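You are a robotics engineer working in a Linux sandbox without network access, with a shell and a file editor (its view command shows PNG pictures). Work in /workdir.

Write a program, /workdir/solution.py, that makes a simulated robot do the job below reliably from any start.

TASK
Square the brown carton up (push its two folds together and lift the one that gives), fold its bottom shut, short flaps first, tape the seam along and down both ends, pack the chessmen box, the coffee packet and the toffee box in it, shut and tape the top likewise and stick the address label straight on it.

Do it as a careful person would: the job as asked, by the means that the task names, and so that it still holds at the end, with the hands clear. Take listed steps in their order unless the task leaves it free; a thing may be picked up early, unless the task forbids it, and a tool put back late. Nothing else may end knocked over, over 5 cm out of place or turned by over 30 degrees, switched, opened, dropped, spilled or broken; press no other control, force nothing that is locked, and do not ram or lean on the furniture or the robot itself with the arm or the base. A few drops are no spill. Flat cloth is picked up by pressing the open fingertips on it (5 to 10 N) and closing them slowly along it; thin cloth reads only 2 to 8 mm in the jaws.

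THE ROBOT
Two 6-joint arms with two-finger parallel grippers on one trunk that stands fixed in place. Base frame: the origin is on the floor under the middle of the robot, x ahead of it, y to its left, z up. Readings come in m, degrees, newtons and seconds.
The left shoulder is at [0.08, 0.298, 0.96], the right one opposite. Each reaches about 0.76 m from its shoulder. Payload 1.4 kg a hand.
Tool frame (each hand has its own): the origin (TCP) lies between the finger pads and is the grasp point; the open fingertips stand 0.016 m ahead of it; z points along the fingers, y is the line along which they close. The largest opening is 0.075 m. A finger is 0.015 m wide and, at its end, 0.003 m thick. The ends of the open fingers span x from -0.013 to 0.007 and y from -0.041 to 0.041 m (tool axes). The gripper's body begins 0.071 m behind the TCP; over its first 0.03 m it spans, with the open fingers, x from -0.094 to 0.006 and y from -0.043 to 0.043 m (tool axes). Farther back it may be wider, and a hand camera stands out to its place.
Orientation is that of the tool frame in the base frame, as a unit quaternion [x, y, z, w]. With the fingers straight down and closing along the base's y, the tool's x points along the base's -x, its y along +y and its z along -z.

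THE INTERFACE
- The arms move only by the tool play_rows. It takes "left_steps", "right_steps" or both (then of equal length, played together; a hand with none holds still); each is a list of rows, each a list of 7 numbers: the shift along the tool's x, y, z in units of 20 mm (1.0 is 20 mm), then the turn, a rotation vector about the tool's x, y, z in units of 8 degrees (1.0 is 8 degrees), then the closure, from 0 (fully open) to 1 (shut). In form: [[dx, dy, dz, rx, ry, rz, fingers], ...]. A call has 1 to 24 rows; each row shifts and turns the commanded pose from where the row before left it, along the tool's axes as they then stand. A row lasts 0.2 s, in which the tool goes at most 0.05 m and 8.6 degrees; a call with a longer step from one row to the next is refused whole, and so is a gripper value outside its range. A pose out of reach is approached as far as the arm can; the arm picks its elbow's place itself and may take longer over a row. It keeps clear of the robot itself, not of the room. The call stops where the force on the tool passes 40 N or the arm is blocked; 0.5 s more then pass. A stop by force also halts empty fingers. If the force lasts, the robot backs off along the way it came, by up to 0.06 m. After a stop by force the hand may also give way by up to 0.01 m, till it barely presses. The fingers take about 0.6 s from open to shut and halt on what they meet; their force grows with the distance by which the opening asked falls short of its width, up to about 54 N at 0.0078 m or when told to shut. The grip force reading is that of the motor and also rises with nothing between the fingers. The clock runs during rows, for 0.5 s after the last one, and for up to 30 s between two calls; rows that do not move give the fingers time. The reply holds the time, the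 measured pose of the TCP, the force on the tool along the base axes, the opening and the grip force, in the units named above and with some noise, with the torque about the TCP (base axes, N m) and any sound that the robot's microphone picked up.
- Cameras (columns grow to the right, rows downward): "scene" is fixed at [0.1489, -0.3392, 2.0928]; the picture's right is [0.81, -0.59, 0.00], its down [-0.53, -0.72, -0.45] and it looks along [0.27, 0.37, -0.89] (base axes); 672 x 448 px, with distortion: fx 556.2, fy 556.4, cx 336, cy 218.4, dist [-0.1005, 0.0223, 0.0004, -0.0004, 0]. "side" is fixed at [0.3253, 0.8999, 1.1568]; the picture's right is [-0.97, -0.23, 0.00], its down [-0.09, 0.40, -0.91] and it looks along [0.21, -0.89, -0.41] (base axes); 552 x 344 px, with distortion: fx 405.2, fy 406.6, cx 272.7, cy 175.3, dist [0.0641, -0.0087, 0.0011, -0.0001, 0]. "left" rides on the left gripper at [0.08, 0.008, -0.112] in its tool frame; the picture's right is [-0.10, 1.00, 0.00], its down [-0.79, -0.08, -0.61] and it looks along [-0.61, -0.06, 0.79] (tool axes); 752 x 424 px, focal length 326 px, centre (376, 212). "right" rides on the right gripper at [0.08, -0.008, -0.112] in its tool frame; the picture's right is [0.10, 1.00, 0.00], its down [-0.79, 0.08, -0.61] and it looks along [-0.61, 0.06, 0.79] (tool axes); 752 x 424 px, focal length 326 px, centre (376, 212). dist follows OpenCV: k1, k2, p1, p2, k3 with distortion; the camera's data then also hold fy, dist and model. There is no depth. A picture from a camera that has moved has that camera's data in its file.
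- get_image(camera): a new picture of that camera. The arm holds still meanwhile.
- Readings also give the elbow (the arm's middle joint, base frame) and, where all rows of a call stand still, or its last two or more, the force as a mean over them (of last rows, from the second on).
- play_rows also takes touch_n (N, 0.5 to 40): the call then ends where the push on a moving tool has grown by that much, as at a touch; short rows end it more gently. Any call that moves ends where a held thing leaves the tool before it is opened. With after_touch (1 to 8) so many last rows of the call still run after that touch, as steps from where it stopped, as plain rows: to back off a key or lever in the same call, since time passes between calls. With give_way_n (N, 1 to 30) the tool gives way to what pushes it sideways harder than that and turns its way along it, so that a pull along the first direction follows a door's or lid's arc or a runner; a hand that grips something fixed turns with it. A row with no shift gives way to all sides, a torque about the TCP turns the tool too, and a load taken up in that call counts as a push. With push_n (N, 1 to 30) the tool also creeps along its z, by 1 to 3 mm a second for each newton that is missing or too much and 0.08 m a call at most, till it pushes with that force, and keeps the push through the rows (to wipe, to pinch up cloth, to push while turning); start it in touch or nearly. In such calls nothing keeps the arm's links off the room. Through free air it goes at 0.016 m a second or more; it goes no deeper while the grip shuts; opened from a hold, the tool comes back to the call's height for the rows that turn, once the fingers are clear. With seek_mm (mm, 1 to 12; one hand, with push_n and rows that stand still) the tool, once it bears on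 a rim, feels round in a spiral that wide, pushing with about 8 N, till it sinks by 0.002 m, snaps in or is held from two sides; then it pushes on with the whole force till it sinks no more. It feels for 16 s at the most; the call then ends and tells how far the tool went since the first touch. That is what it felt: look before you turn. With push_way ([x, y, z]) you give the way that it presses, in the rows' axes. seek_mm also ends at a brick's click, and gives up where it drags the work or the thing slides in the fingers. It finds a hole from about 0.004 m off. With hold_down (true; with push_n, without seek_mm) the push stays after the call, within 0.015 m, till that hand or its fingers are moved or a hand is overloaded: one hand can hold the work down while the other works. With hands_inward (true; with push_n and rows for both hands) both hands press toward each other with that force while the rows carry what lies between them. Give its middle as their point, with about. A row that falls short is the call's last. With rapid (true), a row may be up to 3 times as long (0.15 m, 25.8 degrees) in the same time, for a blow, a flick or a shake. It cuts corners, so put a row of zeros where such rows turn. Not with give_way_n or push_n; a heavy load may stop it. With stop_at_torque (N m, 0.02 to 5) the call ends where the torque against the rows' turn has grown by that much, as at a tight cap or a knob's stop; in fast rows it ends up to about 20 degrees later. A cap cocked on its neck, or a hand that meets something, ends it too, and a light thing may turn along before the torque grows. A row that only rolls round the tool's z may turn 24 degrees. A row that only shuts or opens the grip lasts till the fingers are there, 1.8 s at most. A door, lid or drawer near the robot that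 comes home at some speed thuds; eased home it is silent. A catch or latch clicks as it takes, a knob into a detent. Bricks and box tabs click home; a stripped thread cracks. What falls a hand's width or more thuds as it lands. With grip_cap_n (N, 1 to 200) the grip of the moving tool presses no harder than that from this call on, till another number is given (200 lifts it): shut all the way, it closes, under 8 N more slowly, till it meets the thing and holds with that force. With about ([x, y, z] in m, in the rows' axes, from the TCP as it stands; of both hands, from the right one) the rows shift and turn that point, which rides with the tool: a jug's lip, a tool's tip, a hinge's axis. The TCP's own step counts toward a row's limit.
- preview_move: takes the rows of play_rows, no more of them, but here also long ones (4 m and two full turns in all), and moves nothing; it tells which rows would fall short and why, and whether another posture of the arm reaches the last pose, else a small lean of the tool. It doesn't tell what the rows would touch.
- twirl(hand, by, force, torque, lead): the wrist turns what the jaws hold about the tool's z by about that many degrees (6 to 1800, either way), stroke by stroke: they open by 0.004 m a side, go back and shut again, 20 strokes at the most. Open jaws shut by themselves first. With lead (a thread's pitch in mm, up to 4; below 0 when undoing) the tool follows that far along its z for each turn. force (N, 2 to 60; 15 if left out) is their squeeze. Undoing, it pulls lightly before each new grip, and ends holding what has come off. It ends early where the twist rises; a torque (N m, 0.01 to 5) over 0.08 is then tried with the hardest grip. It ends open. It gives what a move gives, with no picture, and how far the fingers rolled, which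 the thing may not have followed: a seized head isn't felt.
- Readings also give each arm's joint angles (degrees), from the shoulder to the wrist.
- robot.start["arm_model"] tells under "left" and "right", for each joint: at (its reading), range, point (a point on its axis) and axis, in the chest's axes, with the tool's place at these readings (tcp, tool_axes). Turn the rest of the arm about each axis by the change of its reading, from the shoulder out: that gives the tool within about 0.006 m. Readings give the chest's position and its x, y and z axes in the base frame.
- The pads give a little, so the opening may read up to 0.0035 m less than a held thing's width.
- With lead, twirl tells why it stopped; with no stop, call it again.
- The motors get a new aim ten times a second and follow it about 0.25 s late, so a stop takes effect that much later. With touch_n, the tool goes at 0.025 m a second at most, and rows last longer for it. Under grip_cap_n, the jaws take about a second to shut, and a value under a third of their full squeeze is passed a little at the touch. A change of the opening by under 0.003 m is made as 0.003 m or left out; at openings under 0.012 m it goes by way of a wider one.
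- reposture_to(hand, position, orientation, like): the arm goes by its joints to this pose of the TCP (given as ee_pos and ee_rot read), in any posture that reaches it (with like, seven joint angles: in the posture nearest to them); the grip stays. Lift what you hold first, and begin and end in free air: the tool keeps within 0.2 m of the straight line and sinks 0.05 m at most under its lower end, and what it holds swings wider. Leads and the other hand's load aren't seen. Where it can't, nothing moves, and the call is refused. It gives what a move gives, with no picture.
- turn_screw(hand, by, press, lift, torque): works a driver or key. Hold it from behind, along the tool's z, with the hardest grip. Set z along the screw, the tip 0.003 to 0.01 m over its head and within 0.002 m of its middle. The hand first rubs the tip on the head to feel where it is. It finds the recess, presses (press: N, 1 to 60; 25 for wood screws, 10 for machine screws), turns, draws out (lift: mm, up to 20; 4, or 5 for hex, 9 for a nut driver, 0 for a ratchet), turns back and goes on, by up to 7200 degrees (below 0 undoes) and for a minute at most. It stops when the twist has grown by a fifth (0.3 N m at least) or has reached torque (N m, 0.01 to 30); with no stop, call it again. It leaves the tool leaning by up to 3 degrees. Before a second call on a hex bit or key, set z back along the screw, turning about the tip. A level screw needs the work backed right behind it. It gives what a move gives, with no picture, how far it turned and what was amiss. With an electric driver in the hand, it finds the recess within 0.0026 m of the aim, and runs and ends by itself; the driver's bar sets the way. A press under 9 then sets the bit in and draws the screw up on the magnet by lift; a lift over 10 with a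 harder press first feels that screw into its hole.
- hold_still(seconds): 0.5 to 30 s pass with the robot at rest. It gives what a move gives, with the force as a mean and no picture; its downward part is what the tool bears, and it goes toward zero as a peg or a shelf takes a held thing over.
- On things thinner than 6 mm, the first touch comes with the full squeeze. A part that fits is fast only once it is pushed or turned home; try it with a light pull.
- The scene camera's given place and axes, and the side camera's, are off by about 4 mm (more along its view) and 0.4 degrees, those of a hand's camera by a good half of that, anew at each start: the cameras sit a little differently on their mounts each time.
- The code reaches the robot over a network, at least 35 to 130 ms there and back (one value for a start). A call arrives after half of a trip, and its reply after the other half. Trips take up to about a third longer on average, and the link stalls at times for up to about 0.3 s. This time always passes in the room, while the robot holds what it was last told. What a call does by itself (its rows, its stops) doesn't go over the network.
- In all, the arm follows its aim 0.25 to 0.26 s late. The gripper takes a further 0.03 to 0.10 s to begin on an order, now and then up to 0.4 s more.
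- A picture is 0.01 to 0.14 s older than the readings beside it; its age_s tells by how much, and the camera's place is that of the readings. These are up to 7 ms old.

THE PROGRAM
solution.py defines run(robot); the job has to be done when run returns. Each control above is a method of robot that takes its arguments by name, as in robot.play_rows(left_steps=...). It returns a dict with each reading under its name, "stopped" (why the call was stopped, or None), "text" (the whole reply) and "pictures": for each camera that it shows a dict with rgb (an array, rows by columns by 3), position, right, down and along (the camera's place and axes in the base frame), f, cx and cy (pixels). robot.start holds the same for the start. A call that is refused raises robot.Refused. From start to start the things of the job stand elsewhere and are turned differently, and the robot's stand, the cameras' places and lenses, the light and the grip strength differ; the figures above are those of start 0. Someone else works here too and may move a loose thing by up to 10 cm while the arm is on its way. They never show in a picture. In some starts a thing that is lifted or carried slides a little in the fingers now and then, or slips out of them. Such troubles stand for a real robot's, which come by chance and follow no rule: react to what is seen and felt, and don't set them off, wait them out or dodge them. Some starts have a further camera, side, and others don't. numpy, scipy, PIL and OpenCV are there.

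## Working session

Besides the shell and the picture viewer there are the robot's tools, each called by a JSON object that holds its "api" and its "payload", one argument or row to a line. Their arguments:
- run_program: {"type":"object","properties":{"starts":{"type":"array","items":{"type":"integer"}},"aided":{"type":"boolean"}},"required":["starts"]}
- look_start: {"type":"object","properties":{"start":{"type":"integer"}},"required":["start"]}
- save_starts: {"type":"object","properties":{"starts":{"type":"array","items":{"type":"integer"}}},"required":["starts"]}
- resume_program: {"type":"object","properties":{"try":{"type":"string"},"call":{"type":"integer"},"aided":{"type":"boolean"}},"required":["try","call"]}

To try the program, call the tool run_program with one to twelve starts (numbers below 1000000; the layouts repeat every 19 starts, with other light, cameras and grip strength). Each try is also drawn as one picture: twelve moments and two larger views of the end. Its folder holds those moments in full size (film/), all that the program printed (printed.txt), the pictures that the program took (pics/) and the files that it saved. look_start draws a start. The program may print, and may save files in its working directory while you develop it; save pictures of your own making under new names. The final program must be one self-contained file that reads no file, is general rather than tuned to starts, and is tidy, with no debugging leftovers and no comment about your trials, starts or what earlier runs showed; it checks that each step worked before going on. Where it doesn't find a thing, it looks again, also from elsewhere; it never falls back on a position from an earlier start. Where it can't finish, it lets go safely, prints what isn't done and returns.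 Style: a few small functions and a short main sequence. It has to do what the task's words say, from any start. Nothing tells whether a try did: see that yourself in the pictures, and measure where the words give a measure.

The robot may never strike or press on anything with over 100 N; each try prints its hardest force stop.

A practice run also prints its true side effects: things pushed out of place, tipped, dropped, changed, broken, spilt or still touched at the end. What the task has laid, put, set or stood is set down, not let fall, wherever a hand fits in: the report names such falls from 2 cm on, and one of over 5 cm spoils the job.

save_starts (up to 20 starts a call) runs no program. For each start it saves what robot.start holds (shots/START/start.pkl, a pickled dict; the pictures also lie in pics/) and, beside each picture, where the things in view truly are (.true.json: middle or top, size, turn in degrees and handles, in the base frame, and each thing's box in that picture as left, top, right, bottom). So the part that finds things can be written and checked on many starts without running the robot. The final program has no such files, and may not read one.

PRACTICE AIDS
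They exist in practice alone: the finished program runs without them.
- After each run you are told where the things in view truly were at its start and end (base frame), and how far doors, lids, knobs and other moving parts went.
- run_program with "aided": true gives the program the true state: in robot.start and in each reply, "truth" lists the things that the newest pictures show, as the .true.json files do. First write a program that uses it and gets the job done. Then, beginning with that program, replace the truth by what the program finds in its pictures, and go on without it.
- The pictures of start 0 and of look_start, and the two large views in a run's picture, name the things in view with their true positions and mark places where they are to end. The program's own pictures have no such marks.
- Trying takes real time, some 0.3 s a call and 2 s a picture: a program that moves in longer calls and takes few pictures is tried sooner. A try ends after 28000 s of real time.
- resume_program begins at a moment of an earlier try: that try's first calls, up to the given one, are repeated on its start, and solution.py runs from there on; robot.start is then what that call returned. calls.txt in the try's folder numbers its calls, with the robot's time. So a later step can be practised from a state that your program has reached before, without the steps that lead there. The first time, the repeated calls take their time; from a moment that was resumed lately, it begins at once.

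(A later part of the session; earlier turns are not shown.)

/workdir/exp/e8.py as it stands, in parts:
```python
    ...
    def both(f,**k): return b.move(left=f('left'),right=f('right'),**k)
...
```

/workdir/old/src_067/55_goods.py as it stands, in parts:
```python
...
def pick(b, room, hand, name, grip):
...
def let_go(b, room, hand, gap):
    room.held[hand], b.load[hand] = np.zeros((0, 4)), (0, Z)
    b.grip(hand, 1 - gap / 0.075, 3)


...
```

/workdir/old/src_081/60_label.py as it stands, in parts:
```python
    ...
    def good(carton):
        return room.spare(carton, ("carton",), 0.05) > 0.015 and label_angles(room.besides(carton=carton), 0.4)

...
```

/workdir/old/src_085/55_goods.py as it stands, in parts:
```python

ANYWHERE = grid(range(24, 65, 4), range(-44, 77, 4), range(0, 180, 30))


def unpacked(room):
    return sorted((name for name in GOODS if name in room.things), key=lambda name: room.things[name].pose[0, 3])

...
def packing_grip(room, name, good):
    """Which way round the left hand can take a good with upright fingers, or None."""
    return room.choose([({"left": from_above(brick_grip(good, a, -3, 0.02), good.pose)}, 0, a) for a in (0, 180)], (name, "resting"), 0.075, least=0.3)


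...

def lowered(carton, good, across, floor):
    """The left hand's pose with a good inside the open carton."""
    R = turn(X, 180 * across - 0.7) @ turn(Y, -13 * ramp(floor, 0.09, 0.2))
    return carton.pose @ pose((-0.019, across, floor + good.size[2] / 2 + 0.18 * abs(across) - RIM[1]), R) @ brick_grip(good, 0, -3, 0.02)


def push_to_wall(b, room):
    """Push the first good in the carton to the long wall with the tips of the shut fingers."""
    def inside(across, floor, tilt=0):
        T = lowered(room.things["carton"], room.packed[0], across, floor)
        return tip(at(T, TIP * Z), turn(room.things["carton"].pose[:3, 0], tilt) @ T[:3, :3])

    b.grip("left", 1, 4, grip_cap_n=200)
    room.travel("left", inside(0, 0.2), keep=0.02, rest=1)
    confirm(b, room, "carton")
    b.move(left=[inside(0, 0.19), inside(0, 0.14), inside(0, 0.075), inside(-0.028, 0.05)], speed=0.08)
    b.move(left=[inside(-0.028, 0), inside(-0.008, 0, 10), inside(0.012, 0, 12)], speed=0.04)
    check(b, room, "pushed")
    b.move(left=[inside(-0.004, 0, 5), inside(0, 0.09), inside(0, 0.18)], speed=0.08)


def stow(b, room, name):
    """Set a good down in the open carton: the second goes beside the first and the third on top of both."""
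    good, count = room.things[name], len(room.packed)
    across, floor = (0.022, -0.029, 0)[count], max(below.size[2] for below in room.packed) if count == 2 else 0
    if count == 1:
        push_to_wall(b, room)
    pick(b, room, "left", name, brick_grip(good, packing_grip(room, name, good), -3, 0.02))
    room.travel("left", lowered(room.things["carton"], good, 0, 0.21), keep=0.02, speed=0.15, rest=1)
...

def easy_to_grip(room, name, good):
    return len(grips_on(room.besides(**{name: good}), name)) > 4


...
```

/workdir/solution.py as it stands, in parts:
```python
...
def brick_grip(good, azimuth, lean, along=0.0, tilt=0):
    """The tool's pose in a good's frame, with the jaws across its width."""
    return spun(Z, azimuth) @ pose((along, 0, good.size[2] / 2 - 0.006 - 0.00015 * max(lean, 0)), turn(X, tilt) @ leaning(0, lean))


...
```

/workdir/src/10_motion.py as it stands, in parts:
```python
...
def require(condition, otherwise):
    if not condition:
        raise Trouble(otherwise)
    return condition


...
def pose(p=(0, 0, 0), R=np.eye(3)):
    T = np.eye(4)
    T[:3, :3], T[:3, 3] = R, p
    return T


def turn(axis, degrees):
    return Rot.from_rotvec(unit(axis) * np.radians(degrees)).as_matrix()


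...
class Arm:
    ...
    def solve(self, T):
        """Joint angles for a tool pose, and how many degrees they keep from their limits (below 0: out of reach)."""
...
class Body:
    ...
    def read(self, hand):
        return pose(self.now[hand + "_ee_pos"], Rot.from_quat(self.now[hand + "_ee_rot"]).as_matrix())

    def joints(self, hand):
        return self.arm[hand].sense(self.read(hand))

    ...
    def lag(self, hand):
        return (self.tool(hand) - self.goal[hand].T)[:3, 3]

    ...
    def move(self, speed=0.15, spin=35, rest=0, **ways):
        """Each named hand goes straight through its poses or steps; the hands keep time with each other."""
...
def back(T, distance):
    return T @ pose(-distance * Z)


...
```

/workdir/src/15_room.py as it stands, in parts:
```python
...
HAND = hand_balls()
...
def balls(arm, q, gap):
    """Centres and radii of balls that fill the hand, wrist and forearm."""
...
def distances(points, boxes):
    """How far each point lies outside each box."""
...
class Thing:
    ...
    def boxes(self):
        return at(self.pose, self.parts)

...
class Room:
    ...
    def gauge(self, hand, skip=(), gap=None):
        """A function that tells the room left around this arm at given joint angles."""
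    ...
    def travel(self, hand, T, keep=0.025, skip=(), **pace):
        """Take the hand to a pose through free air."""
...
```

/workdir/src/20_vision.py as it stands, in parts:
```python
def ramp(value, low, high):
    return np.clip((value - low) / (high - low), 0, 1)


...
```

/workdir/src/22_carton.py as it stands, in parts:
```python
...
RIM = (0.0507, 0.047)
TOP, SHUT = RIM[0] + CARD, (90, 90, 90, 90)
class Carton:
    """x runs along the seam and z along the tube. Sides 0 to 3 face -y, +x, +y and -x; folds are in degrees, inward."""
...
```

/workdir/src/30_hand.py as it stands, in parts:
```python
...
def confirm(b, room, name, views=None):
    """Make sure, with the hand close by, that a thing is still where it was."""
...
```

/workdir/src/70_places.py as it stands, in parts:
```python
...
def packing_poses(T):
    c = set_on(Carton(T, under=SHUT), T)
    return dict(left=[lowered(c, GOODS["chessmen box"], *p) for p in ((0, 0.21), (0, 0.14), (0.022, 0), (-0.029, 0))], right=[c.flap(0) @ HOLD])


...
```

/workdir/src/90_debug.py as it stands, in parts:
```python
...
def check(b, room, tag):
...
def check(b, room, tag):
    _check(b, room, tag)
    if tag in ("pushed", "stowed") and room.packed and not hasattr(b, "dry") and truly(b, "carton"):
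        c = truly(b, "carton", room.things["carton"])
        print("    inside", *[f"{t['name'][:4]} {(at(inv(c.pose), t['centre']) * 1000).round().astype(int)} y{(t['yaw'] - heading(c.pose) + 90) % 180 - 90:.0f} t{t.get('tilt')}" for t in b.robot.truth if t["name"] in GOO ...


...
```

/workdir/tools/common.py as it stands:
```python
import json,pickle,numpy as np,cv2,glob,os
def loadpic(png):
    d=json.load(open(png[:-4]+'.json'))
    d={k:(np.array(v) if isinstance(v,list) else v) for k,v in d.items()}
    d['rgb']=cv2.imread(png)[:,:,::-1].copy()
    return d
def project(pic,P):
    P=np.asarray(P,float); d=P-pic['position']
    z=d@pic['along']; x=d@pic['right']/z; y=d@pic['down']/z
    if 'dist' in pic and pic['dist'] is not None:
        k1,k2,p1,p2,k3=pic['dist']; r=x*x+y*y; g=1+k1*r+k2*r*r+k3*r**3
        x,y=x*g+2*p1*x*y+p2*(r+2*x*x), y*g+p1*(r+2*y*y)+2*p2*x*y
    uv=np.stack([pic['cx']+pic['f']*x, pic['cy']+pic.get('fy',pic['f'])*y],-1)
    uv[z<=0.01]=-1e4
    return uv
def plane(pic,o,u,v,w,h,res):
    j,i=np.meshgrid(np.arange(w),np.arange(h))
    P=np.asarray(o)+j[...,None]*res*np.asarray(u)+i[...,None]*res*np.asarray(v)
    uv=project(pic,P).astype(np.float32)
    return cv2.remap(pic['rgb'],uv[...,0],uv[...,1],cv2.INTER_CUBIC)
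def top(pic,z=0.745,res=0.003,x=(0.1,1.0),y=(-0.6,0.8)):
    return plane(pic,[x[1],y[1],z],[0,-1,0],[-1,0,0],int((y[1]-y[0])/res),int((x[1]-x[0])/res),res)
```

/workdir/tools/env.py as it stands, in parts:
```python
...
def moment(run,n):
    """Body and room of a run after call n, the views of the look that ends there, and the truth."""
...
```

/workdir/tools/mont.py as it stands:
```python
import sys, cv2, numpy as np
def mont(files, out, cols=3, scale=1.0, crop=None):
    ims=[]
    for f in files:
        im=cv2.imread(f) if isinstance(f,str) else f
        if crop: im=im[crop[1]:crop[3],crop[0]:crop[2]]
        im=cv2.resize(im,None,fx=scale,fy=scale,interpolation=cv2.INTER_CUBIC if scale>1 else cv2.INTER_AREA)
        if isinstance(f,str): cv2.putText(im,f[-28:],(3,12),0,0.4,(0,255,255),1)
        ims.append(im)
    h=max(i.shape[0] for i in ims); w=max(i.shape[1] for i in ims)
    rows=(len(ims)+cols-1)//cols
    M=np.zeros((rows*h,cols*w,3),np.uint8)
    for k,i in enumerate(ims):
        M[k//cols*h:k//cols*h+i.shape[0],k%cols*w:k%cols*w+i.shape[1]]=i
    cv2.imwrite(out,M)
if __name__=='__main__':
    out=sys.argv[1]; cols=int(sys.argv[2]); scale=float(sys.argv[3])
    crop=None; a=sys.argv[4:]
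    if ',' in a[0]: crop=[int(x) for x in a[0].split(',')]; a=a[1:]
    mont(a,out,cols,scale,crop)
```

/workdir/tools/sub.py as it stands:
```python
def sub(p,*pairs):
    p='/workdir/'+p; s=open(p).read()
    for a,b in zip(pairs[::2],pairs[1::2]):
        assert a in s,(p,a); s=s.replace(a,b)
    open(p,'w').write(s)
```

```bash
cd /workdir && cat tools/env.py && cat src/90_debug.py | head -120
```

```text
import sys,glob; sys.path.insert(0,'/workdir/tools')
from common import *
from mont import mont
for f in sorted(glob.glob('/workdir/src/*.py')): exec(compile(open(f).read(),f,'exec'))
class Fake:
    Refused=ValueError
    def __init__(s,n): s.start=pickle.load(open(f'/workdir/shots/{n}/start.pkl','rb'))
def truth0(s):
    T={}
    for c in ['scene','left','right','side']:
        for t in json.load(open(f'/workdir/shots/{s}/pics/000_{c}.true.json'))['things']: T[t['name']]=t
    return T
def line(im,pic,P,col=(0,255,0),closed=True,s=1):
    P=np.array(P); 
    if closed: P=np.vstack([P,P[:1]])
    for a,c in zip(P,P[1:]):
        uv=project(pic,np.linspace(a,c,12))
        for u,v in zip(uv,uv[1:]):
            if abs(u).max()<3000 and abs(v).max()<3000: cv2.line(im,tuple((((u+.5)*s-.5)*16).astype(int)),tuple((((v+.5)*s-.5)*16).astype(int)),col,1,cv2.LINE_AA,4)
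def rect(t,z=None):
    T=pose(t['centre'],turn(Z,t['yaw'])); a,c,h=np.array(t['size'])/2
    return at(T,[[a,c,h],[-a,c,h],[-a,-c,h],[a,-c,h]])
def draw(view,boxes,col=(0,255,0),im=None,local=False):
    if im is None: im=np.clip(view.rgb[:,:,::-1]*(0.6+0.4*view.free[...,None]),0,255).astype(np.uint8).copy()
    B=boxes if local else view.local(boxes)
    w,n=outline(view,B,2)
    for u in view.pixels(w@B.reshape(-1,3)):
        if 0<=u[0]<im.shape[1]-1 and 0<=u[1]<im.shape[0]-1: im[int(round(u[1])),int(round(u[0]))]=col
    return im
def rd(r,h): return pose(r[h+'_ee_pos'],Rot.from_quat(r[h+'_ee_rot']).as_matrix())
def jq(r,h): return np.array(r[h+'_joint angles'])[[0,1,3,4,5,6]]
def vec(T): return np.r_[T[:3,3]*1000,np.degrees(Rot.from_matrix(T[:3,:3]).as_rotvec())]
def flat0(s):
    T=truth0(s)
    return true_carton(T)[0]
def runpics(run,cam=None):
    """Views of a run's own pictures, hand cameras corrected by begin()'s offsets."""
    d=sorted(glob.glob(f'/workdir/runs/{run}*'))[0]; b=begin(Fake(16)); out=[]
    files=[f for f in sorted(glob.glob(d+'/pics/*.png'),key=lambda f:int(os.path.basename(f).split('_')[0])) if '/000_' not in f]
    L=pickle.load(open(d+'/log.pkl','rb')); files=files[-sum(r['name']=='get_image' for r in L):]
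    for r in L:
        if 'left_ee_pos' in r: b.now=r
        if r['name']=='get_image':
            f=files.pop(0); p=loadpic(f); c=r['args']['camera']
            if c in HANDS:
                T=b.tool(c)@inv(b.read(c))@View(p).given; p.update(position=T[:3,3],right=T[:3,0],down=T[:3,1],along=T[:3,2])
            p.update(file=f,cam=c,now=b.now,truth={t['name']:t for t in r.get('truth') or []})
            if cam in(None,c): out.append(p)
    return out
def startviews(s):
    b=Body(Fake(s)); b.picture=lambda c:b.now['pictures'][c]
    return b,[View(b,c) for c in b.mount]
def draw(view,boxes,col=(0,255,0),im=None):
    if im is None: im=np.clip(170*view.rgb[:,:,::-1]*(1-0.5*view.hidden[...,None]*[1,1,0]),0,255).astype(np.uint8).copy()
    B=view.local(boxes); w,n=outline(view,B,2)
    for u in view.pixels(w@B.reshape(-1,3)):
        if 0<=u[0]<im.shape[1]-1 and 0<=u[1]<im.shape[0]-1: cv2.circle(im,(int(round(u[0])),int(round(u[1]))),1,col,-1)
    return im
def sheet(ims,cols,w=500,f='/workdir/v/a.png'):
    ims=[cv2.resize(i,(w,int(w*i.shape[0]/i.shape[1])),interpolation=cv2.INTER_AREA) for i in ims]; h=max(i.shape[0] for i in ims)
    S=np.zeros((h*-(-len(ims)//cols),w*cols,3),np.uint8)
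    for k,i in enumerate(ims): S[k//cols*h:k//cols*h+i.shape[0],k%cols*w:k%cols*w+w]=i
    cv2.imwrite(f,S)
def true_things(T):
    out={}
    for n,m in MODELS.items():
        t=T.get(dict(gun='red tape gun',label='address label').get(n,n))
        if n=='carton': P,a,f=true_carton(T); out[n]=Carton(P,a,*f)
        elif t: out[n]=m.moved(pose(t['centre'],turn(Z,t['yaw']+90*(n=='label')))@pose((-0.093,-0.017,0) if n=='gun' else (0,0,0)))
    return out
def err(a,t):
    D=a.pose[:3,:3]@t.pose[:3,:3].T; return np.r_[(a.pose-t.pose)[:3,3]*1000,(np.degrees(np.arctan2(D[1,0],D[0,0]))+90)%180-90]
def runviews(d,b=None):
    """Views of a whole run's pictures."""
    d='/workdir/runs/'+d; s=int(d.split('start')[1]); b=b or Body(Fake(s%19)); out=[]; T=truth0(s%19)
    files=sorted(glob.glob(d+'/pics/*.png'),key=lambda f:int(os.path.basename(f).split('_')[0]))
    L=pickle.load(open(d+'/log.pkl','rb')); files=files[-sum(r['name']=='get_image' for r in L):]
    for r in L:
        if 'left_ee_pos' in r: b.now=r
        if r['name']=='get_image':
            f=files.pop(0); b.picture=lambda c:loadpic(f); out.append(View(b,r['args']['camera'])); out[-1].file=f
            T.update({t['name']:t for t in r.get('truth') or []})
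    return b,out,T
def survey68(s):
    C=pickle.load(open('/workdir/v/cal68.pkl','rb'))[s]; b=Body(Fake(s))
    for h in HANDS: b.arm[h].offset,b.arm[h].shift=C[0][h]
    b.mount=C[1]; b,V,T=runviews(f'068_start{s}',b); return b,V,T,Carton(C[2],2)
def world(s):
    b=Body(Fake(s)); C=pickle.load(open('/workdir/v/cal68.pkl','rb'))[s]; room=Room(b)
    for h in HANDS: b.arm[h].adjust(C[0][h][0],np.r_[C[0][h][1],0,0,0])
    W=pickle.load(open('/workdir/v/worlds.pkl','rb'))[s]
    room.things={n:Carton(P,2) if n=='carton' else MODELS[n].moved(P) if n in MODELS else Thing(P,p) for n,(P,p) in W.items()}
    room.things['chessmen box']=true_things(truth0(s))['chessmen box']
    room.things['feeder']=Thing(room.things['label'].pose,FEEDER)
    return b,room
def why(room,ways,skip=('carton','gun',*GOODS),gap=0.075):
    out=[]
    for h,P in ways.items():
        g=room.gauge(h,(*skip,*HANDS),gap); out.append(h[0]+': '+' '.join(f"{min(m,80-abs(q[4]-90)):.0f}/{min(99,g(q)*1000):.0f}" for q,m in map(room.body.arm[h].solve,P)))
    return ' | '.join(out)
def moment(run,n):
    """Body and room of a run after call n, the views of the look that ends there, and the truth."""
    d=sorted(glob.glob(f'/workdir/runs/{run}*'))[0]; st=revive(pickle.loads(pickle.load(open(d+'/states.pkl','rb'))[n]))
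    [a.adjust(a.offset,np.r_[a.shift,0,0,0]) for a in st["body"]["arm"].values() if hasattr(a,"shift")]
    b=object.__new__(Body); vars(b).update(st['body']); room=Room(b); vars(room).update(st['room'])
    L=pickle.load(open(d+'/log.pkl','rb')); I=[r for r in L if r['name']=='get_image']
    files=sorted(glob.glob(d+'/pics/*.png'),key=lambda f:int(os.path.basename(f).split('_')[0]))[-len(I):]; V=[]; T={}
    for r in L:
        if r['n']>n: break
        if 'left_ee_pos' in r: b.now=r
        T.update({t['name']:t for t in r.get('truth') or []})
        V=V+[(r['args']['camera'],files[[i['n'] for i in I].index(r['n'])])] if r['name']=='get_image' else []
    views=[]
    for c,f in V: b.picture=lambda c:loadpic(f); views.append(View(b,c)); views[-1].file=f
    b.robot=type('R',(),dict(truth=list(T.values()),n=n)); return b,room,views,T
def crop(view,p,r=0.2,w=330,im=None):
    """A square cut-out around a point."""
    im=cv2.imread(view.file) if im is None else im; u=view.project(np.array(p,float)); s=view.focal[0]*r/view.local(p)[2]
    return cv2.warpAffine(im,np.array([[2*s/w,0,u[0]-s],[0,2*s/w,u[1]-s]]),(w,w),flags=cv2.WARP_INVERSE_MAP|cv2.INTER_CUBIC)
def crops(moments,r=0.2,w=330,name='carton',cols=None):
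    ims=[]
    for run,n in moments:
        b,room,V,T=moment(run,n); t=truly(b,name) or room.things[name]
        ims+=[cv2.putText(crop(v,t.pose[:3,3],r,w),f'{run[-2:]} #{n} {v.camera}',(3,12),0,0.45,(0,255,255),1) for v in V]
    sheet(ims,cols or len(V),w)
def calls(run,a,z):
    d=sorted(glob.glob(f'/workdir/runs/{run}*'))[0]
    return [r for r in pickle.load(open(d+'/log.pkl','rb')) if a<=r['n']<=z]
_world=world
def world(s):
    if s<19: return _world(s)
    st=revive(pickle.load(open(f'/workdir/v/states/{s}.pkl','rb'))); b=Body(Fake(s%19)); vars(b).update(st['body']); room=Room(b); vars(room).update(st['room'])
    room.things={n:MODELS[n].moved(t.pose) if n in MODELS else t for n,t in room.things.items()}
    return b,room
def plan(room,extra=(),s=600):
    """Top view."""
    im=np.full((int(0.9*s),int(1.4*s),3),255,np.uint8); px=lambda p:np.int32(np.c_[(0.85-p[:,1])*s,(1-p[:,0])*s])
    for x in np.arange(0.2,1,0.1): cv2.putText(im,f'{x:.1f}',(0,int((1-x)*s)+4),0,0.35,(0,0,0))
    for y in np.arange(-0.5,0.85,0.1): cv2.putText(im,f'{y:.1f}',(int((0.85-y)*s)-8,10),0,0.35,(0,0,0))
    for col,D in (((0,160,0),room.places),((0,0,0),room.things),((0,0,255),dict(enumerate(extra)))):
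        for n,t in D.items():
            for B in t.solid(): cv2.polylines(im,[cv2.convexHull(px(B))],True,col,1)
            cv2.putText(im,str(n)[:4],tuple(px(t.solid()[0]).mean(0).astype(int)-[12,0]),0,0.35,col)
    return im


import pickle
import sys
import time
import traceback

np.set_printoptions(precision=4, suppress=True, linewidth=200)


Body.force = lambda self, hand: np.array(self.now[hand + "_ft_force"])


def true_carton(T, last=None):
    """pose (z toward the true bottom), angle, folds of (true top, true bottom)."""
    sides = ("front", "right", "back", "left")
    angle = next((T[f"brown carton {s} wall"]["now"] for s in ("left", "right") if f"brown carton {s} wall" in T), 90)
    folds = [[T.get(f"brown carton {s} {e} flap", {}).get("now", last[2][k][i] if last else 0) for i, s in enumerate(sides)] for k, e in enumerate(("top", "bottom"))]
    M = Carton(np.eye(4), angle, *folds).boxes().mean(1)
    names = [n for s in sides for n in ("brown carton" if s == "front" else f"brown carton {s} wall", f"brown carton {s} top flap", f"brown carton {s} bottom flap")]
    A, B = np.array([(m, T[n]["centre"]) for m, n in zip(M, names) if n in T]).transpose(1, 0, 2)
    R = Rot.align_vectors(B - B.mean(0), A - A.mean(0))[0].as_matrix()
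    return pose(B.mean(0) - R @ A.mean(0), R), angle, folds


def truly(b, name, like=None):
    T = {t["name"]: t for t in getattr(b.robot, "truth", None) or []}
    if name == "carton" and sum("carton" in n for n in T) > 3:
        b.last = P, a, f = true_carton(T, getattr(b, "last", None))
        return Carton(P, a, *f).renamed(like.pose[:3, :3] if like else turn(Z, 50))
    t = T.get(dict(gun="red tape gun", label="address label").get(name, name))
    if t:
        thing = MODELS[name].moved(pose(t["centre"], turn(Z, t["yaw"] + 90 * (name == "label"))) @ pose((-0.093, -0.017, 0) if name == "gun" else (0, 0, 0)))
        thing.tilt = t.get("tilt")
        return thing


def report(room, name, thing, met, tries):
    b = room.body
    t = truly(b, name, thing)
    e = ""
    if t:
        e = f"err={((thing.pose - t.pose)[:3, 3] * 1000).round().astype(int)} {(heading(thing.pose) - heading(t.pose) + 90) % 180 - 90:.1f}" + (f" a{thing.angle - t.angle:.0f}" if name == "carton" else f" tilt {t.tilt}" * bool(t.tilt))
    if met < 0.45 or name == "carton" or tries == 0 or (t and (np.linalg.norm((thing.pose - t.pose)[:3, 3]) > 0.008 or abs((heading(thing.pose) - heading(t.pose) + 90) % 180 - 90) > 4)):
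      print(f"  see #{getattr(b.robot, 'n', 0)} {name[:6]} met={met:.2f}/{tries}", thing if name == "carton" else f"{thing.pose[:3, 3].round(3)} yaw={heading(thing.pose):.0f}", e)


def check(b, room, tag):
    if hasattr(b, "dry"):
        return b.dry(tag)
    for c in globals().get("CAMS", ()):
        b.picture(c)
    lag = lambda h: np.round((at(b.tool(h), TIP * Z) - at(b.goal[h].T, TIP * Z)) * 1000).astype(int)
    print(f" {tag} #{b.robot.n}", tag not in ("gripped", "put") and truly(b, "carton", room.things.get("carton")) or "", *[f"| {h[0]} {lag(h)} {apart(b.tool(h), b.goal[h].T)[1]:.0f}d F={b.force(h).round().astype(int)} o={b.opening(h) * 1000:.1f}" for h in HANDS if apart(b.goal[h].T, REST[h])[0] > 0.02 and (h in room.held or not room.held)], b.now.get("heard", "")[:30])


_check = check


def check(b, room, tag):
    _check(b, room, tag)
    if tag in ("pushed", "stowed") and room.packed and not hasattr(b, "dry") and truly(b, "carton"):
        c = truly(b, "carton", room.things["carton"])
        print("    inside", *[f"{t['name'][:4]} {(at(inv(c.pose), t['centre']) * 1000).round().astype(int)} y{(t['yaw'] - heading(c.pose) + 90) % 180 - 90:.0f} t{t.get('tilt')}" for t in b.robot.truth if t["name"] in GOODS and t["name"] not in room.things])


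def troubled(b, room):
    print("   at", "/".join(f"{f.name}" for f in traceback.extract_tb(sys.exc_info()[2])[1:]), f"#{b.robot.n}", [round(b.opening(h) * 1000, 1) for h in HANDS], b.heard[-30:])
    b.troubles = getattr(b, "troubles", 0) + 1
    if b.troubles > globals().get("TROUBLES", 12):
        raise RuntimeError("enough")


def true_roller(b, c):
    C = truly(b, "carton", c)
    for t in b.robot.truth or []:
        if "gun" in t["name"] and C:
            h = t["handles"][0]
            m, h = at(inv(up(C.pose, TOP)), [t["centre"], h["centre"] if isinstance(h, dict) else h])
            z = complex(*(m - h)[::2]) / complex(0.093, -0.017)
            p = complex(*m[::2]) + z / abs(z) * complex(0.231 - 0.093, 0.05)
            return f"true {p.real * 1000:.0f} {(h[1] + (m - h)[1] * 2.48) * 1000:.0f} {p.imag * 1000:.0f} s{np.degrees(np.angle(-z)):.0f} c{(at(inv(c.pose), C.pose[:3, 3]) * 1000).round().astype(int)}"
    return ""


def rolled(b, c, grip):
    if not hasattr(b, "dry"):
        P = at(inv(c.pose) @ b.tool("left") @ inv(grip), ROLLER) - TOP * Z
        print(f"  roller #{b.robot.n}", (P * 1000).round().astype(int), (b.force("left") @ c.pose[:3, :3]).round().astype(int), true_roller(b, c), f"o={b.opening('left') * 1000:.1f}", b.now.get("heard", "")[:40])
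        for k in globals().get("CAMS", ()):
            b.picture(k)


class Logged:
    """Counts and records the calls."""

    def __init__(self, robot, first=0):
        self.robot, self.start, self.Refused, self.n, self.log, self.truth = robot, robot.start, robot.Refused, first, [], None
        self.states = {}

    def __getattr__(self, name):
        def call(**k):
            self.states[self.n] = pickle.dumps(snapshot(*self.owner, None))
            r = getattr(self.robot, name)(**k)
            self.n += 1
            self.truth = (self.truth or []) * (name == "get_image") + (r.get("truth") or [])
            self.log.append(dict(n=self.n, name=name, args={a: v for a, v in k.items() if "steps" not in a}, **{a: v for a, v in r.items() if a not in ("pictures", "text")}))
            return r
        return call


def plain(v):
    if isinstance(v, (Thing, Carton, Step, Arm)):
        return ("object", type(v).__name__, plain(vars(v)))
    return {k: plain(x) for k, x in v.items()} if isinstance(v, dict) else type(v)(map(plain, v)) if isinstance(v, (list, tuple)) else v


def revive(v):
    if isinstance(v, tuple) and len(v) == 3 and isinstance(v[0], str) and v[0] == "object":
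        o = object.__new__(globals()[v[1]])
```

```bash
cd /workdir && cat > /tmp/a.py <<'E'
exec(open('/workdir/tools/env.py').read())
for run,n in (('085_start66',439),('085_start71',431),('085_start84',403)):
    b,room,V,T=moment(run,n)
    a=b.arm['left']
    print(run,'goal q',a.solve(b.goal['left'].T)[0].round(1),a.solve(b.goal['left'].T)[1].round(1),'now',b.joints('left').round(1), 'off',a.offset.round(1))
    c=room.things['carton']; good=room.packed[0]
    for across,tilt in ((0.022,3.3),(0.034,8),(0.036,12),(-0.034,-10)):
      for lean in (0,8,15):
        Tt=c.pose@pose((-0.019,across,good.size[2]/2+0.004-RIM[1]),turn(X,tilt))@brick_grip(good,0,-3+lean,0.02)
        q,m=a.solve(Tt); print('   ',across,tilt,lean,q.round(0),round(m,1), round(room.gauge('left',('right',),0.062)(q)*1000,1))
print(T['chessmen box'])
E
python3 /tmp/a.py
```

```text
085_start66 goal q [ 4.5 41.1 98.6 53.9 95.1 54.8] 36.0 now [ 4.3 40.5 97.2 52.2 95.  54.6] off [ 0.1  0.7 -0.   2.   0.7 -3.3]
    0.022 3.3 0 [  0.  33. 111.  41.  90.  50.] 48.5 -6.5
    0.022 3.3 8 [  4.  28. 117.  35.  96.  53.] 54.7 -9.4
    0.022 3.3 15 [  7.  25. 121.  30. 101.  55.] 53.5 -22.3
    0.034 8 0 [  1.  34. 110.  45.  93.  51.] 44.5 -11.8
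    0.034 8 8 [  4.  30. 115.  40.  98.  53.] 50.4 -9.4
    0.034 8 15 [  7.  27. 119.  35. 104.  55.] 55.4 -22.4
    0.036 12 0 [  2.  36. 106.  50.  95.  52.] 40.3 -16.3
    0.036 12 8 [  5.  32. 111.  44. 101.  54.] 46.0 -9.6
    0.036 12 15 [  8.  30. 116.  39. 106.  57.] 50.8 -22.2
    -0.034 -10 0 [  2.  33. 112.  30.  81.  52.] 59.7 1.7
    -0.034 -10 8 [  5.  28. 118.  24.  88.  55.] 57.0 -10.1
    -0.034 -10 15 [  8.  26. 122.  18.  94.  58.] 52.5 -21.6
085_start71 goal q [ 3.5 44.4 93.2 55.4 95.8 53.1] 29.0 now [ 3.4 43.2 92.9 53.  95.  52.9] off [ 0.4  0.3  0.5 -3.6  0.6  3.3]
    0.022 3.3 0 [ -0.  36. 106.  43.  90.  48.] 41.8 -6.9
    0.022 3.3 8 [  2.  32. 112.  36.  96.  51.] 48.5 -9.8
    0.022 3.3 15 [  5.  28. 117.  30. 102.  53.] 54.3 -22.2
    0.034 8 0 [ -0.  37. 105.  47.  93.  49.] 37.8 -12.2
    0.034 8 8 [  3.  33. 110.  40.  99.  51.] 44.3 -9.7
    0.034 8 15 [  5.  30. 115.  34. 104.  53.] 49.9 -22.3
    0.036 12 0 [  1.  40. 101.  51.  95.  50.] 33.5 -16.8
    0.036 12 8 [  4.  35. 107.  45. 101.  52.] 39.8 -10.2
    0.036 12 15 [  7.  32. 112.  39. 107.  54.] 45.2 -22.0
    -0.034 -10 0 [  1.  36. 107.  32.  81.  50.] 52.7 1.5
    -0.034 -10 8 [  4.  32. 113.  24.  88.  53.] 60.0 -11.4
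    -0.034 -10 15 [  6.  29. 118.  18.  94.  56.] 57.1 -20.4
085_start84 goal q [  4.3  39.9 100.4  53.2  95.2  55. ] 36.9 now [  4.3  37.9 101.5  48.7  94.8  55. ] off [ 0.  -0.2  0.7  2.   0.3 -1. ]
    0.022 3.3 0 [  0.  31. 113.  41.  90.  50.] 49.3 -6.9
    0.022 3.3 8 [  3.  27. 118.  35.  96.  53.] 55.3 -10.7
    0.022 3.3 15 [  6.  24. 123.  30. 102.  55.] 52.8 -21.3
    0.034 8 0 [  1.  33. 111.  45.  93.  51.] 45.2 -12.3
    0.034 8 8 [  4.  29. 117.  39.  99.  53.] 51.0 -10.7
    0.034 8 15 [  7.  26. 121.  34. 104.  56.] 54.8 -21.2
    0.036 12 0 [  2.  35. 108.  49.  95.  52.] 41.1 -17.2
    0.036 12 8 [  5.  31. 113.  43. 101.  55.] 46.6 -10.6
    0.036 12 15 [  8.  28. 117.  39. 106.  57.] 51.4 -21.3
    -0.034 -10 0 [  2.  31. 114.  30.  81.  52.] 60.5 1.8
    -0.034 -10 8 [  5.  27. 119.  23.  88.  55.] 56.3 -10.6
    -0.034 -10 15 [  8.  24. 124.  18.  95.  58.] 51.8 -21.3
{'name': 'chessmen box', 'centre': [0.358, 0.246, 0.77], 'size': [0.125, 0.055, 0.042], 'yaw': -130.0, 'tilt': 1, 'foot_top_z': [0.749, 0.792]}
```

```bash
cd /workdir && cat > /tmp/a.py <<'E'
exec(open('/workdir/tools/env.py').read())
for run,n in (('085_start66',439),):
    b,room,V,T=moment(run,n)
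    a=b.arm['left']
    c=room.things['carton']; c=Carton(c.pose,90,SHUT); good=room.packed[0]
    names=[f'{k}{s}' for s in range(4) for k in ('wall','under','flap')]
    def cl(Tt,gap):
        q,m=a.solve(Tt); C,R=balls(a,q,gap); D=distances(C,c.boxes())-R[:,None]
        out=[]
        for nm,sel in (('fing',np.r_[HAND[:,4]!=0,[False]*9]),('body',np.r_[HAND[:,4]==0,[False]*9]),('link',np.r_[[False]*len(HAND),[True]*9])):
            d=D[sel]; i,j=np.unravel_index(d.argmin(),d.shape); out.append(f'{nm} {d.min()*1000:5.1f} {names[j]}[{i}]')
        return ' '.join(out)
    for across,tilt in ((0.022,0),(0.022,3.3),(0.028,3),(0.028,6),(0.032,8),(-0.029,-6),(-0.034,-10),(-0.036,-12),(-0.038,-14)):
      for lean,x in ((-3,-0.019),(2,-0.005),(6,0.005),(-8,-0.03)):
        Tt=c.pose@pose((x,across,good.size[2]/2+0.028*abs(np.sin(np.radians(tilt)))+0.002-RIM[1]),turn(X,tilt))@brick_grip(good,0,lean,0.02)
        print('   ',across,tilt,lean,x,cl(Tt,0.062))
E
python3 /tmp/a.py; for s in 66 68 71 76 80 81 83 84 86 88 89; do grep -m1 -B2 "inside ches" runs/085_start$s/printed.txt | grep -v stowed | cut -c1-200 | sed 's/.*|//' | tr '\n' ' '; echo; done
```

```text
    0.022 0 -3 -0.019 fing   1.2 wall2[55] body   6.7 flap3[27] link  -5.0 flap1[0]
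    0.022 0 2 -0.005 fing   1.2 flap2[55] body   1.0 flap1[3] link   2.5 flap1[0]
    0.022 0 6 0.005 fing  -1.8 flap1[55] body  -2.8 flap1[2] link   7.8 flap1[0]
    0.022 0 -8 -0.03 fing   1.2 wall2[55] body   7.0 flap2[3] link -14.8 flap1[0]
    0.022 3.3 -3 -0.019 fing   5.3 wall2[55] body   6.7 flap3[27] link  -6.2 flap1[0]
    0.022 3.3 2 -0.005 fing   3.8 flap1[55] body   1.0 flap1[3] link   1.1 flap1[0]
    0.022 3.3 6 0.005 fing  -1.8 flap1[55] body  -2.8 flap1[3] link   6.3 flap1[0]
    0.022 3.3 -8 -0.03 fing   4.8 wall2[55] body   8.4 flap3[27] link -15.9 flap1[0]
    0.028 3 -3 -0.019 fing  -1.1 wall2[55] body   6.0 flap2[3] link  -6.3 flap1[0]
    0.028 3 2 -0.005 fing  -0.9 flap2[50] body   1.0 flap1[3] link   1.1 flap1[0]
    0.028 3 6 0.005 fing  -1.8 flap1[55] body  -2.8 flap1[3] link   6.3 flap1[0]
    0.028 3 -8 -0.03 fing  -1.5 wall2[55] body   5.6 flap2[3] link -16.0 flap1[0]
    0.028 6 -3 -0.019 fing   2.6 flap2[55] body   6.8 flap3[27] link  -7.8 flap1[0]
    0.028 6 2 -0.005 fing   3.1 flap2[50] body   1.0 flap1[2] link  -0.6 flap1[0]
    0.028 6 6 0.005 fing  -1.8 flap1[55] body  -2.8 flap1[3] link   4.5 flap1[0]
    0.028 6 -8 -0.03 fing   1.8 wall2[55] body   8.6 flap3[27] link -17.3 flap1[0]
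    0.032 8 -3 -0.019 fing   1.2 flap2[55] body   6.8 flap3[27] link  -9.1 flap1[0]
    0.032 8 2 -0.005 fing   1.8 flap2[50] body   1.0 flap1[3] link  -2.2 flap1[0]
    0.032 8 6 0.005 fing  -1.8 flap1[55] body  -2.8 flap1[3] link   2.9 flap1[0]
    0.032 8 -8 -0.03 fing   0.1 wall2[55] body   8.7 flap3[27] link -18.5 flap1[0]
    -0.029 -6 -3 -0.019 fing   1.6 flap0[49] body   6.8 flap3[27] link  -1.2 flap0[0]
    -0.029 -6 2 -0.005 fing   2.1 flap0[44] body   1.0 flap1[3] link   6.1 flap0[0]
    -0.029 -6 6 0.005 fing  -1.8 flap1[55] body  -2.8 flap1[3] link  10.6 flap0[0]
    -0.029 -6 -8 -0.03 fing   0.8 wall0[49] body   8.6 flap3[27] link  -9.9 flap0[0]
    -0.034 -10 -3 -0.019 fing   1.8 flap0[49] body   6.8 flap3[27] link   5.3 flap0[0]
    -0.034 -10 2 -0.005 fing   2.5 flap0[44] body   1.0 flap1[3] link  12.5 flap0[0]
    -0.034 -10 6 0.005 fing  -1.8 flap1[55] body  -2.8 flap1[0] link  17.0 flap0[0]
    -0.034 -10 -8 -0.03 fing   0.4 wall0[49] body   8.8 flap3[27] link  -3.2 flap0[0]
    -0.036 -12 -3 -0.019 fing   2.4 flap0[49] body   6.8 flap3[27] link   8.6 flap1[0]
    -0.036 -12 2 -0.005 fing   3.3 flap0[44] body   1.0 flap1[2] link  15.9 flap0[0]
    -0.036 -12 6 0.005 fing  -1.8 flap1[55] body  -2.8 flap1[2] link  20.3 flap0[0]
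    -0.036 -12 -8 -0.03 fing   0.8 wall0[49] body   8.7 flap3[27] link  -1.1 flap1[0]
    -0.038 -14 -3 -0.019 fing   3.1 flap0[49] body   6.8 flap3[27] link   9.9 flap1[0]
    -0.038 -14 2 -0.005 fing   3.6 wall0[0] body   1.0 flap1[2] link  17.2 flap1[0]
    -0.038 -14 6 0.005 fing  -1.8 flap1[55] body  -2.8 flap1[2] link  22.3 flap1[0]
    -0.038 -14 -8 -0.03 fing   1.2 flap0[49] body   8.7 flap3[27] link   0.2 flap1[0]
 l [2 0 5] 0d F=[1 0 0] o=54.9      inside ches [-18  22 -25] y1 t0 
 l [-1  0  2] 0d F=[ 0 -1  0] o=54.9      inside ches [-16  22 -25] y0 t0 
 l [ 1 -1  4] 1d F=[0 1 2] o=54.9      inside ches [-18  18 -25] y1 t0 
 l [0 0 2] 0d F=[-1  0  1] o=54.8      inside ches [-15  23 -25] y0 t0 
 l [ 4 -1  3] 0d F=[-1  0  1] o=55.0      inside ches [-18  19 -25] y1 t0 
 l [ 0 -1  1] 0d F=[-2  0  0] o=54.9      inside ches [-19  22 -25] y0 t0 
 l [-1  1  1] 0d F=[-1  0  2] o=55.0      inside ches [-18  22 -25] y-0 t0 
 l [-3 -2  1] 0d F=[-1  0 -1] o=55.0      inside ches [-23  22 -25] y-1 t0 
 l [0 0 0] 1d F=[3 1 0] o=54.9      inside ches [-17  22 -25] y0 t0 
 l [1 0 1] 0d F=[-2 -1  1] o=54.9      inside ches [-14  23 -25] y-0 t0 
 l [ 1 -2  1] 0d F=[ 0  1 -1] o=54.9      inside ches [-21  21 -25] y-0 t0 
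```

```bash
cd /workdir && cat > /tmp/e.py <<'E'
exec(open('/workdir/tools/sub.py').read())
s=open('src/55_goods.py').read()
a=s.index('def lowered'); z=s.index('def easy_to_grip')
s=s[:a]+'''def lowered(carton, good, across, floor):
    """The left hand's pose with a good inside the open carton; near a wall it leans away from that."""
    tilt = np.interp(across, (ACROSS[0], 0, ACROSS[1]), (-12, 0, 4.5))
    R = turn(X, tilt) @ turn(Y, -11 * ramp(floor, 0.09, 0.2))
    return carton.pose @ pose((-0.014, across, floor + good.size[2] / 2 + 0.0005 * abs(tilt) - RIM[1]), R) @ brick_grip(good, 0, -1, 0.02)


def stow(b, room, name):
    """Set a good down in the open carton: the second goes beside the first and the third on top of both."""
    good, count = room.things[name], len(room.packed)
    across, floor = ACROSS[count], max(below.size[2] for below in room.packed) if count == 2 else 0
    pick(b, room, "left", name, brick_grip(good, packing_grip(room, name, good), -1, 0.02))
    room.travel("left", lowered(room.things["carton"], good, 0, 0.21), keep=0.02, speed=0.15, rest=1)
    inside = partial(lowered, confirm(b, room, "carton"), good)
    way = [inside(0, 0.2), inside(0, 0.14), inside(0, 0.09), inside(across, max(0.055, floor + 0.03))]
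    b.move(left=way, speed=0.08)
    b.move(left=inside(across, floor), speed=0.05)
    check(b, room, "down")
    if b.lag("left")[2] < 0.012:
        let_go(b, room, "left", good.size[1] + 0.007)
        room.packed.append(room.things.pop(name))
        way[-1] = back(b.goal["left"].T, 0.04)
    b.move(left=way[::-1], speed=0.08)
    check(b, room, "stowed")
    require(name not in room.things, f"the {name} doesn't go down in the carton")


'''+s[z:]
s=s.replace("brick_grip(good, a, -3, 0.02)","brick_grip(good, a, -1, 0.02)").replace("range(0, 180, 30))\n\n\ndef unpacked","range(0, 180, 30))\nACROSS = (-0.034, 0.026, 0)\n\n\ndef unpacked")
open('src/55_goods.py','w').write(s)
sub('src/70_places.py',"(0.022, 0), (-0.029, 0))]","(ACROSS[0], 0), (ACROSS[1], 0))]")
E
python3 /tmp/e.py; grep -n ACROSS src/*
sed -n '/^== 5/,$p' runs/085_start93/printed.txt | grep -v "^Trouble: left\|at free_hands" | cut -c1-200 | head -30;  sed -n '/^== 11/,$p' runs/085_start88/printed.txt | grep -v "^Trouble: left\|at free_hands" | cut -c1-200 | head -30; grep -h "^place work" runs/085*/printed.txt
```

```text
src/55_goods.py:4:ACROSS = (-0.034, 0.026, 0)
src/55_goods.py:71:    tilt = np.interp(across, (ACROSS[0], 0, ACROSS[1]), (-12, 0, 4.5))
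src/55_goods.py:79:    across, floor = ACROSS[count], max(below.size[2] for below in room.packed) if count == 2 else 0
src/70_places.py:30:    return dict(left=[lowered(c, GOODS["chessmen box"], *p) for p in ((0, 0.21), (0, 0.14), (ACROSS[0], 0), (ACROSS[1], 0))], right=[c.flap(0) @ HOLD])
== 5 shut and tape the bottom #177 t=344 cpu=36
  see #184 carton met=0.96/1 [0.41  0.138 0.866] yaw=49.3 z=1.00 a=89 un=[0 0 0 0] ov=[1 1 0 0] err=[-1  2 -1] 1.2 a-2
  see #184 coffee met=1.00/1 [ 0.539 -0.278  0.76 ] yaw=45 err=[1 8 0] 0.9
  see #189 carton met=0.89/1 [0.41  0.138 0.866] yaw=48.5 z=1.00 a=89 un=[0 0 0 0] ov=[2 1 0 1] err=[ 0  1 -1] 0.5 a-1
 held #191 [0.411 0.136 0.867] yaw=48.6 z=1.00 a=90 un=[0 1 1 0] ov=[1 0 0 0] | r [ 0  0 -1] 0d F=[ 0 -1  0] o=2.5 
 flap 1 #201 [0.404 0.145 0.867] yaw=49.9 z=1.00 a=87 un=[-1  1  2  0] ov=[-2 81 -1  0] | l [ 13 -10   3] 3d F=[ 4 -2  5] o=0.0 | r [-5  4 -1] 1d F=[-7 -4 -4] o=2.5 
 flap 1 #202 [0.409 0.147 0.868] yaw=49.1 z=1.00 a=85 un=[-1  1  2  0] ov=[-11 149  -1   0] | l [ 12 -17   7] 5d F=[-6 -6  5] o=0.0 | r [-4  3 -2] 1d F=[4 6 0] o=2.5 
 flap 3 #206 [0.418 0.14  0.866] yaw=46.7 z=1.00 a=87 un=[0 1 1 0] ov=[  0  92  -1 100] | l [ 2 -5  0] 1d F=[ 2 -1  5] o=0.0 | r [ 1  1 -1] 1d F=[ 1  1 -1] o=2.7 
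 astride #210 [0.416 0.143 0.866] yaw=47.3 z=1.00 a=90 un=[0 1 1 0] ov=[ 0 91 -1 93] | l [ 1 -1 -2] 0d F=[ 2 -2  0] o=0.0 | r [2 2 4] 1d F=[-1 -2 10] o=27.5 
 started #211 [0.42  0.139 0.866] yaw=47.3 z=1.00 a=90 un=[4 1 0 0] ov=[ 3 91 60 95] | l [-1  1 -4] 1d F=[-3  2  7] o=0.0 | r [1 3 3] 1d F=[-2 -5  8] o=27.8 
 flap 2 #212 [0.42  0.14  0.866] yaw=47.4 z=1.00 a=90 un=[3 1 1 0] ov=[ 3 91 90 95] | l [ 1 -1 -2] 0d F=[-2  1  8] o=0.0 | r [3 0 3] 1d F=[-1 -1 11] o=27.5 
 again #215 [0.421 0.139 0.866] yaw=47.2 z=1.00 a=90 un=[4 1 1 0] ov=[ 2 96 91 96] | l [-2  0 -7] 1d F=[ 0  0 17] o=0.0 | r [2 0 2] 1d F=[-1 -2  8] o=27.5 
 shut #224 [0.415 0.144 0.865] yaw=46.7 z=1.00 a=90 un=[0 1 6 0] ov=[90 91 90 90] | l [ 1 -1 -1] 0d F=[ 0  0 -1] o=0.0 | r [ -3  -1 -13] 2d F=[-2 -2 20] o=75.0 
  see #230 carton met=0.85/1 [0.419 0.14  0.866] yaw=47.2 z=1.00 a=90 un=[0 0 0 0] ov=[90 90 90 90] err=[ 5 -4  0] 0.5 a0
 gripped #238  | l [ 1 -2  0] 0d F=[-2 -3  0] o=22.0 | r [ -3  -1 -13] 2d F=[-1 -1 20] o=75.0 
   gun in hand [-0.3  0.4  0.   0.3 -0.5  0.5] 0.95
  roller #243 [-117    1  -46] [-5  0 -6] true -126 -10 -46 s84 c[0 6 0] o=22.0 rip
   at step/tape/tape_near_end/lead_roller/move/play #244 [22.0, 75.0] rip
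Not done: shut and tape the bottom; lay the carton on its side; stand it on its bottom; pack the chessmen box; pack the coffee packet; pack the toffee box; shut and tape the top; stick the label on; p
                                                                                                                                                                                                        
== 11 shut and tape the top #556 t=906 cpu=65
  see #563 carton met=0.91/1 [0.378 0.253 0.794] yaw=50.2 z=1.00 a=92 un=[90 90 90 90] ov=[2 3 2 0] err=[-5  3  1] 0.7 a-1
  bring right 0 [0.378 0.253 0.794] yaw=50.2 z=1.00 a=92 un=[90 90 90 90] ov=[2 3 2 0] -> [0.4  0.11] (1.0, 0.04)
  see #568 carton met=0.94/1 [0.378 0.252 0.794] yaw=49.8 z=1.00 a=92 un=[90 90 90 90] ov=[ 3  2  3 -1] err=[-5  1  1] 0.3 a-0
 held #570 [0.383 0.251 0.793] yaw=49.5 z=1.00 a=92 un=[90 90 90 90] ov=[3 1 1 0] | r [ 0 -1  1] 0d F=[-2 -4  0] o=2.5 
  see #577 carton met=0.96/1 [0.395 0.111 0.794] yaw=47.6 z=1.00 a=92 un=[90 90 90 90] ov=[3 2 3 0] err=[-5  0  1] -0.0 a-1
  see #584 carton met=0.88/1 [0.395 0.111 0.794] yaw=48.1 z=1.00 a=91 un=[90 90 90 90] ov=[4 2 3 0] err=[-5  0  1] 0.4 a-1
 held #586 [0.4   0.112 0.793] yaw=47.6 z=1.00 a=92 un=[90 90 90 90] ov=[4 1 1 0] | r [-1  0  2] 0d F=[0 0 0] o=2.5 
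 flap 1 #596 [0.401 0.112 0.793] yaw=47.7 z=1.00 a=92 un=[90 90 90 90] ov=[ 0 74  1  0] | l [ 8 -4  3] 2d F=[ 3 -1  4] o=0.0 | r [1 0 2] 1d F=[0 0 0] o=2.5 
 flap 1 #597 [0.401 0.112 0.793] yaw=48.1 z=1.00 a=92 un=[90 90 90 90] ov=[-10 151   1   0] | l [ 5 -1  3] 2d F=[ 4 -6 -1] o=0.0 | r [ 1 -1  1] 1d F=[0 2 4] o=2.6 
 flap 3 #601 [0.401 0.112 0.792] yaw=47.4 z=1.00 a=92 un=[90 90 90 90] ov=[ 0 92  0 94] | l [-3  1  1] 0d F=[-1 -1  3] o=0.0 | r [1 0 2] 0d F=[3 2 0] o=2.5 
 astride #605 [0.402 0.114 0.792] yaw=47.2 z=1.00 a=92 un=[90 90 90 90] ov=[ 1 92 -1 89] | l [-2  2  2] 0d F=[-2  0  1] o=0.0 | r [0 0 4] 0d F=[-4 -5 14] o=27.6 
 started #606 [0.403 0.115 0.792] yaw=47.4 z=1.00 a=92 un=[90 90 90 90] ov=[ 2 92 55 89] | l [-3  3 -1] 0d F=[-2  2  7] o=0.0 | r [0 2 5] 1d F=[-2 -4 10] o=27.7 
 flap 2 #607 [0.403 0.115 0.792] yaw=47.4 z=1.00 a=92 un=[90 90 90 90] ov=[ 2 92 88 90] | l [-5  4 -3] 1d F=[ 0 -1  6] o=0.0 | r [1 1 4] 1d F=[-1  0 10] o=27.6 
 again #610 [0.403 0.115 0.792] yaw=47.4 z=1.00 a=92 un=[90 90 90 90] ov=[ 2 92 90 90] | l [-11   2  -9] 3d F=[ 0  1 16] o=0.0 | r [1 0 4] 1d F=[-1 -3  9] o=27.6 
 shut #619 [0.402 0.114 0.792] yaw=46.7 z=1.00 a=92 un=[90 90 90 90] ov=[90 92 90 90] | l [-2  1  1] 0d F=[ 2 -1 -3] o=0.0 | r [ -4  -5 -14] 2d F=[-2  0 19] o=75.0 
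  see #625 carton met=0.97/1 [0.397 0.115 0.794] yaw=46.6 z=1.00 a=91 un=[90 90 90 90] ov=[90 90 90 90] err=[-5  0  2] -0.1 a-1
 gripped #633  | l [-3  1  3] 0d F=[1 0 2] o=21.8 | r [ -4  -5 -14] 2d F=[-1  0 19] o=75.0 
   at step/tape/travel/swing/play #636 [21.8, 75.0] snap
Not done: shut and tape the top; stick the label on; put the tape gun back
Traceback (most recent call last):
  File "solution.py", line 2004, in attempt
    free_hands(b, room)
  File "solution.py", line 1954, in free_hands
    b.move(**{hand: b.goal[hand].T for hand in HANDS})
  File "solution.py", line 242, in move
    self.play({h: t + t[-1:] * rest for h, t in tracks.items()})
  File "solution.py", line 227, in play
    raise Trouble(why)
<run_path>.Trouble: left hand out of reach, approached as far as the arm can: row 1 (row 1: the arm would meet the other arm; short by 0.019 m and 4.0
place work [0.41 0.11] 48 (0.98, 0.1)
place work [0.45 0.11] 44 (0.9, 0.28)
place work [0.41 0.12] 48 (0.99, 0.06)
place work [0.4  0.12] 48 (0.88, 0.04)
place work [0.4  0.11] 48 (1.0, 0.09)
place work [0.4  0.13] 44 (0.65, 0.04)
place work [0.4  0.11] 48 (1.0, 0.09)
place work [0.41 0.11] 48 (0.98, 0.1)
place work [0.4  0.15] 44 (0.51, 0.13)
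place work [0.4  0.11] 48 (1.0, 0.09)
place work [0.42 0.15] 48 (0.75, 0.13)
place work [0.41 0.14] 48 (0.8, 0.06)
```

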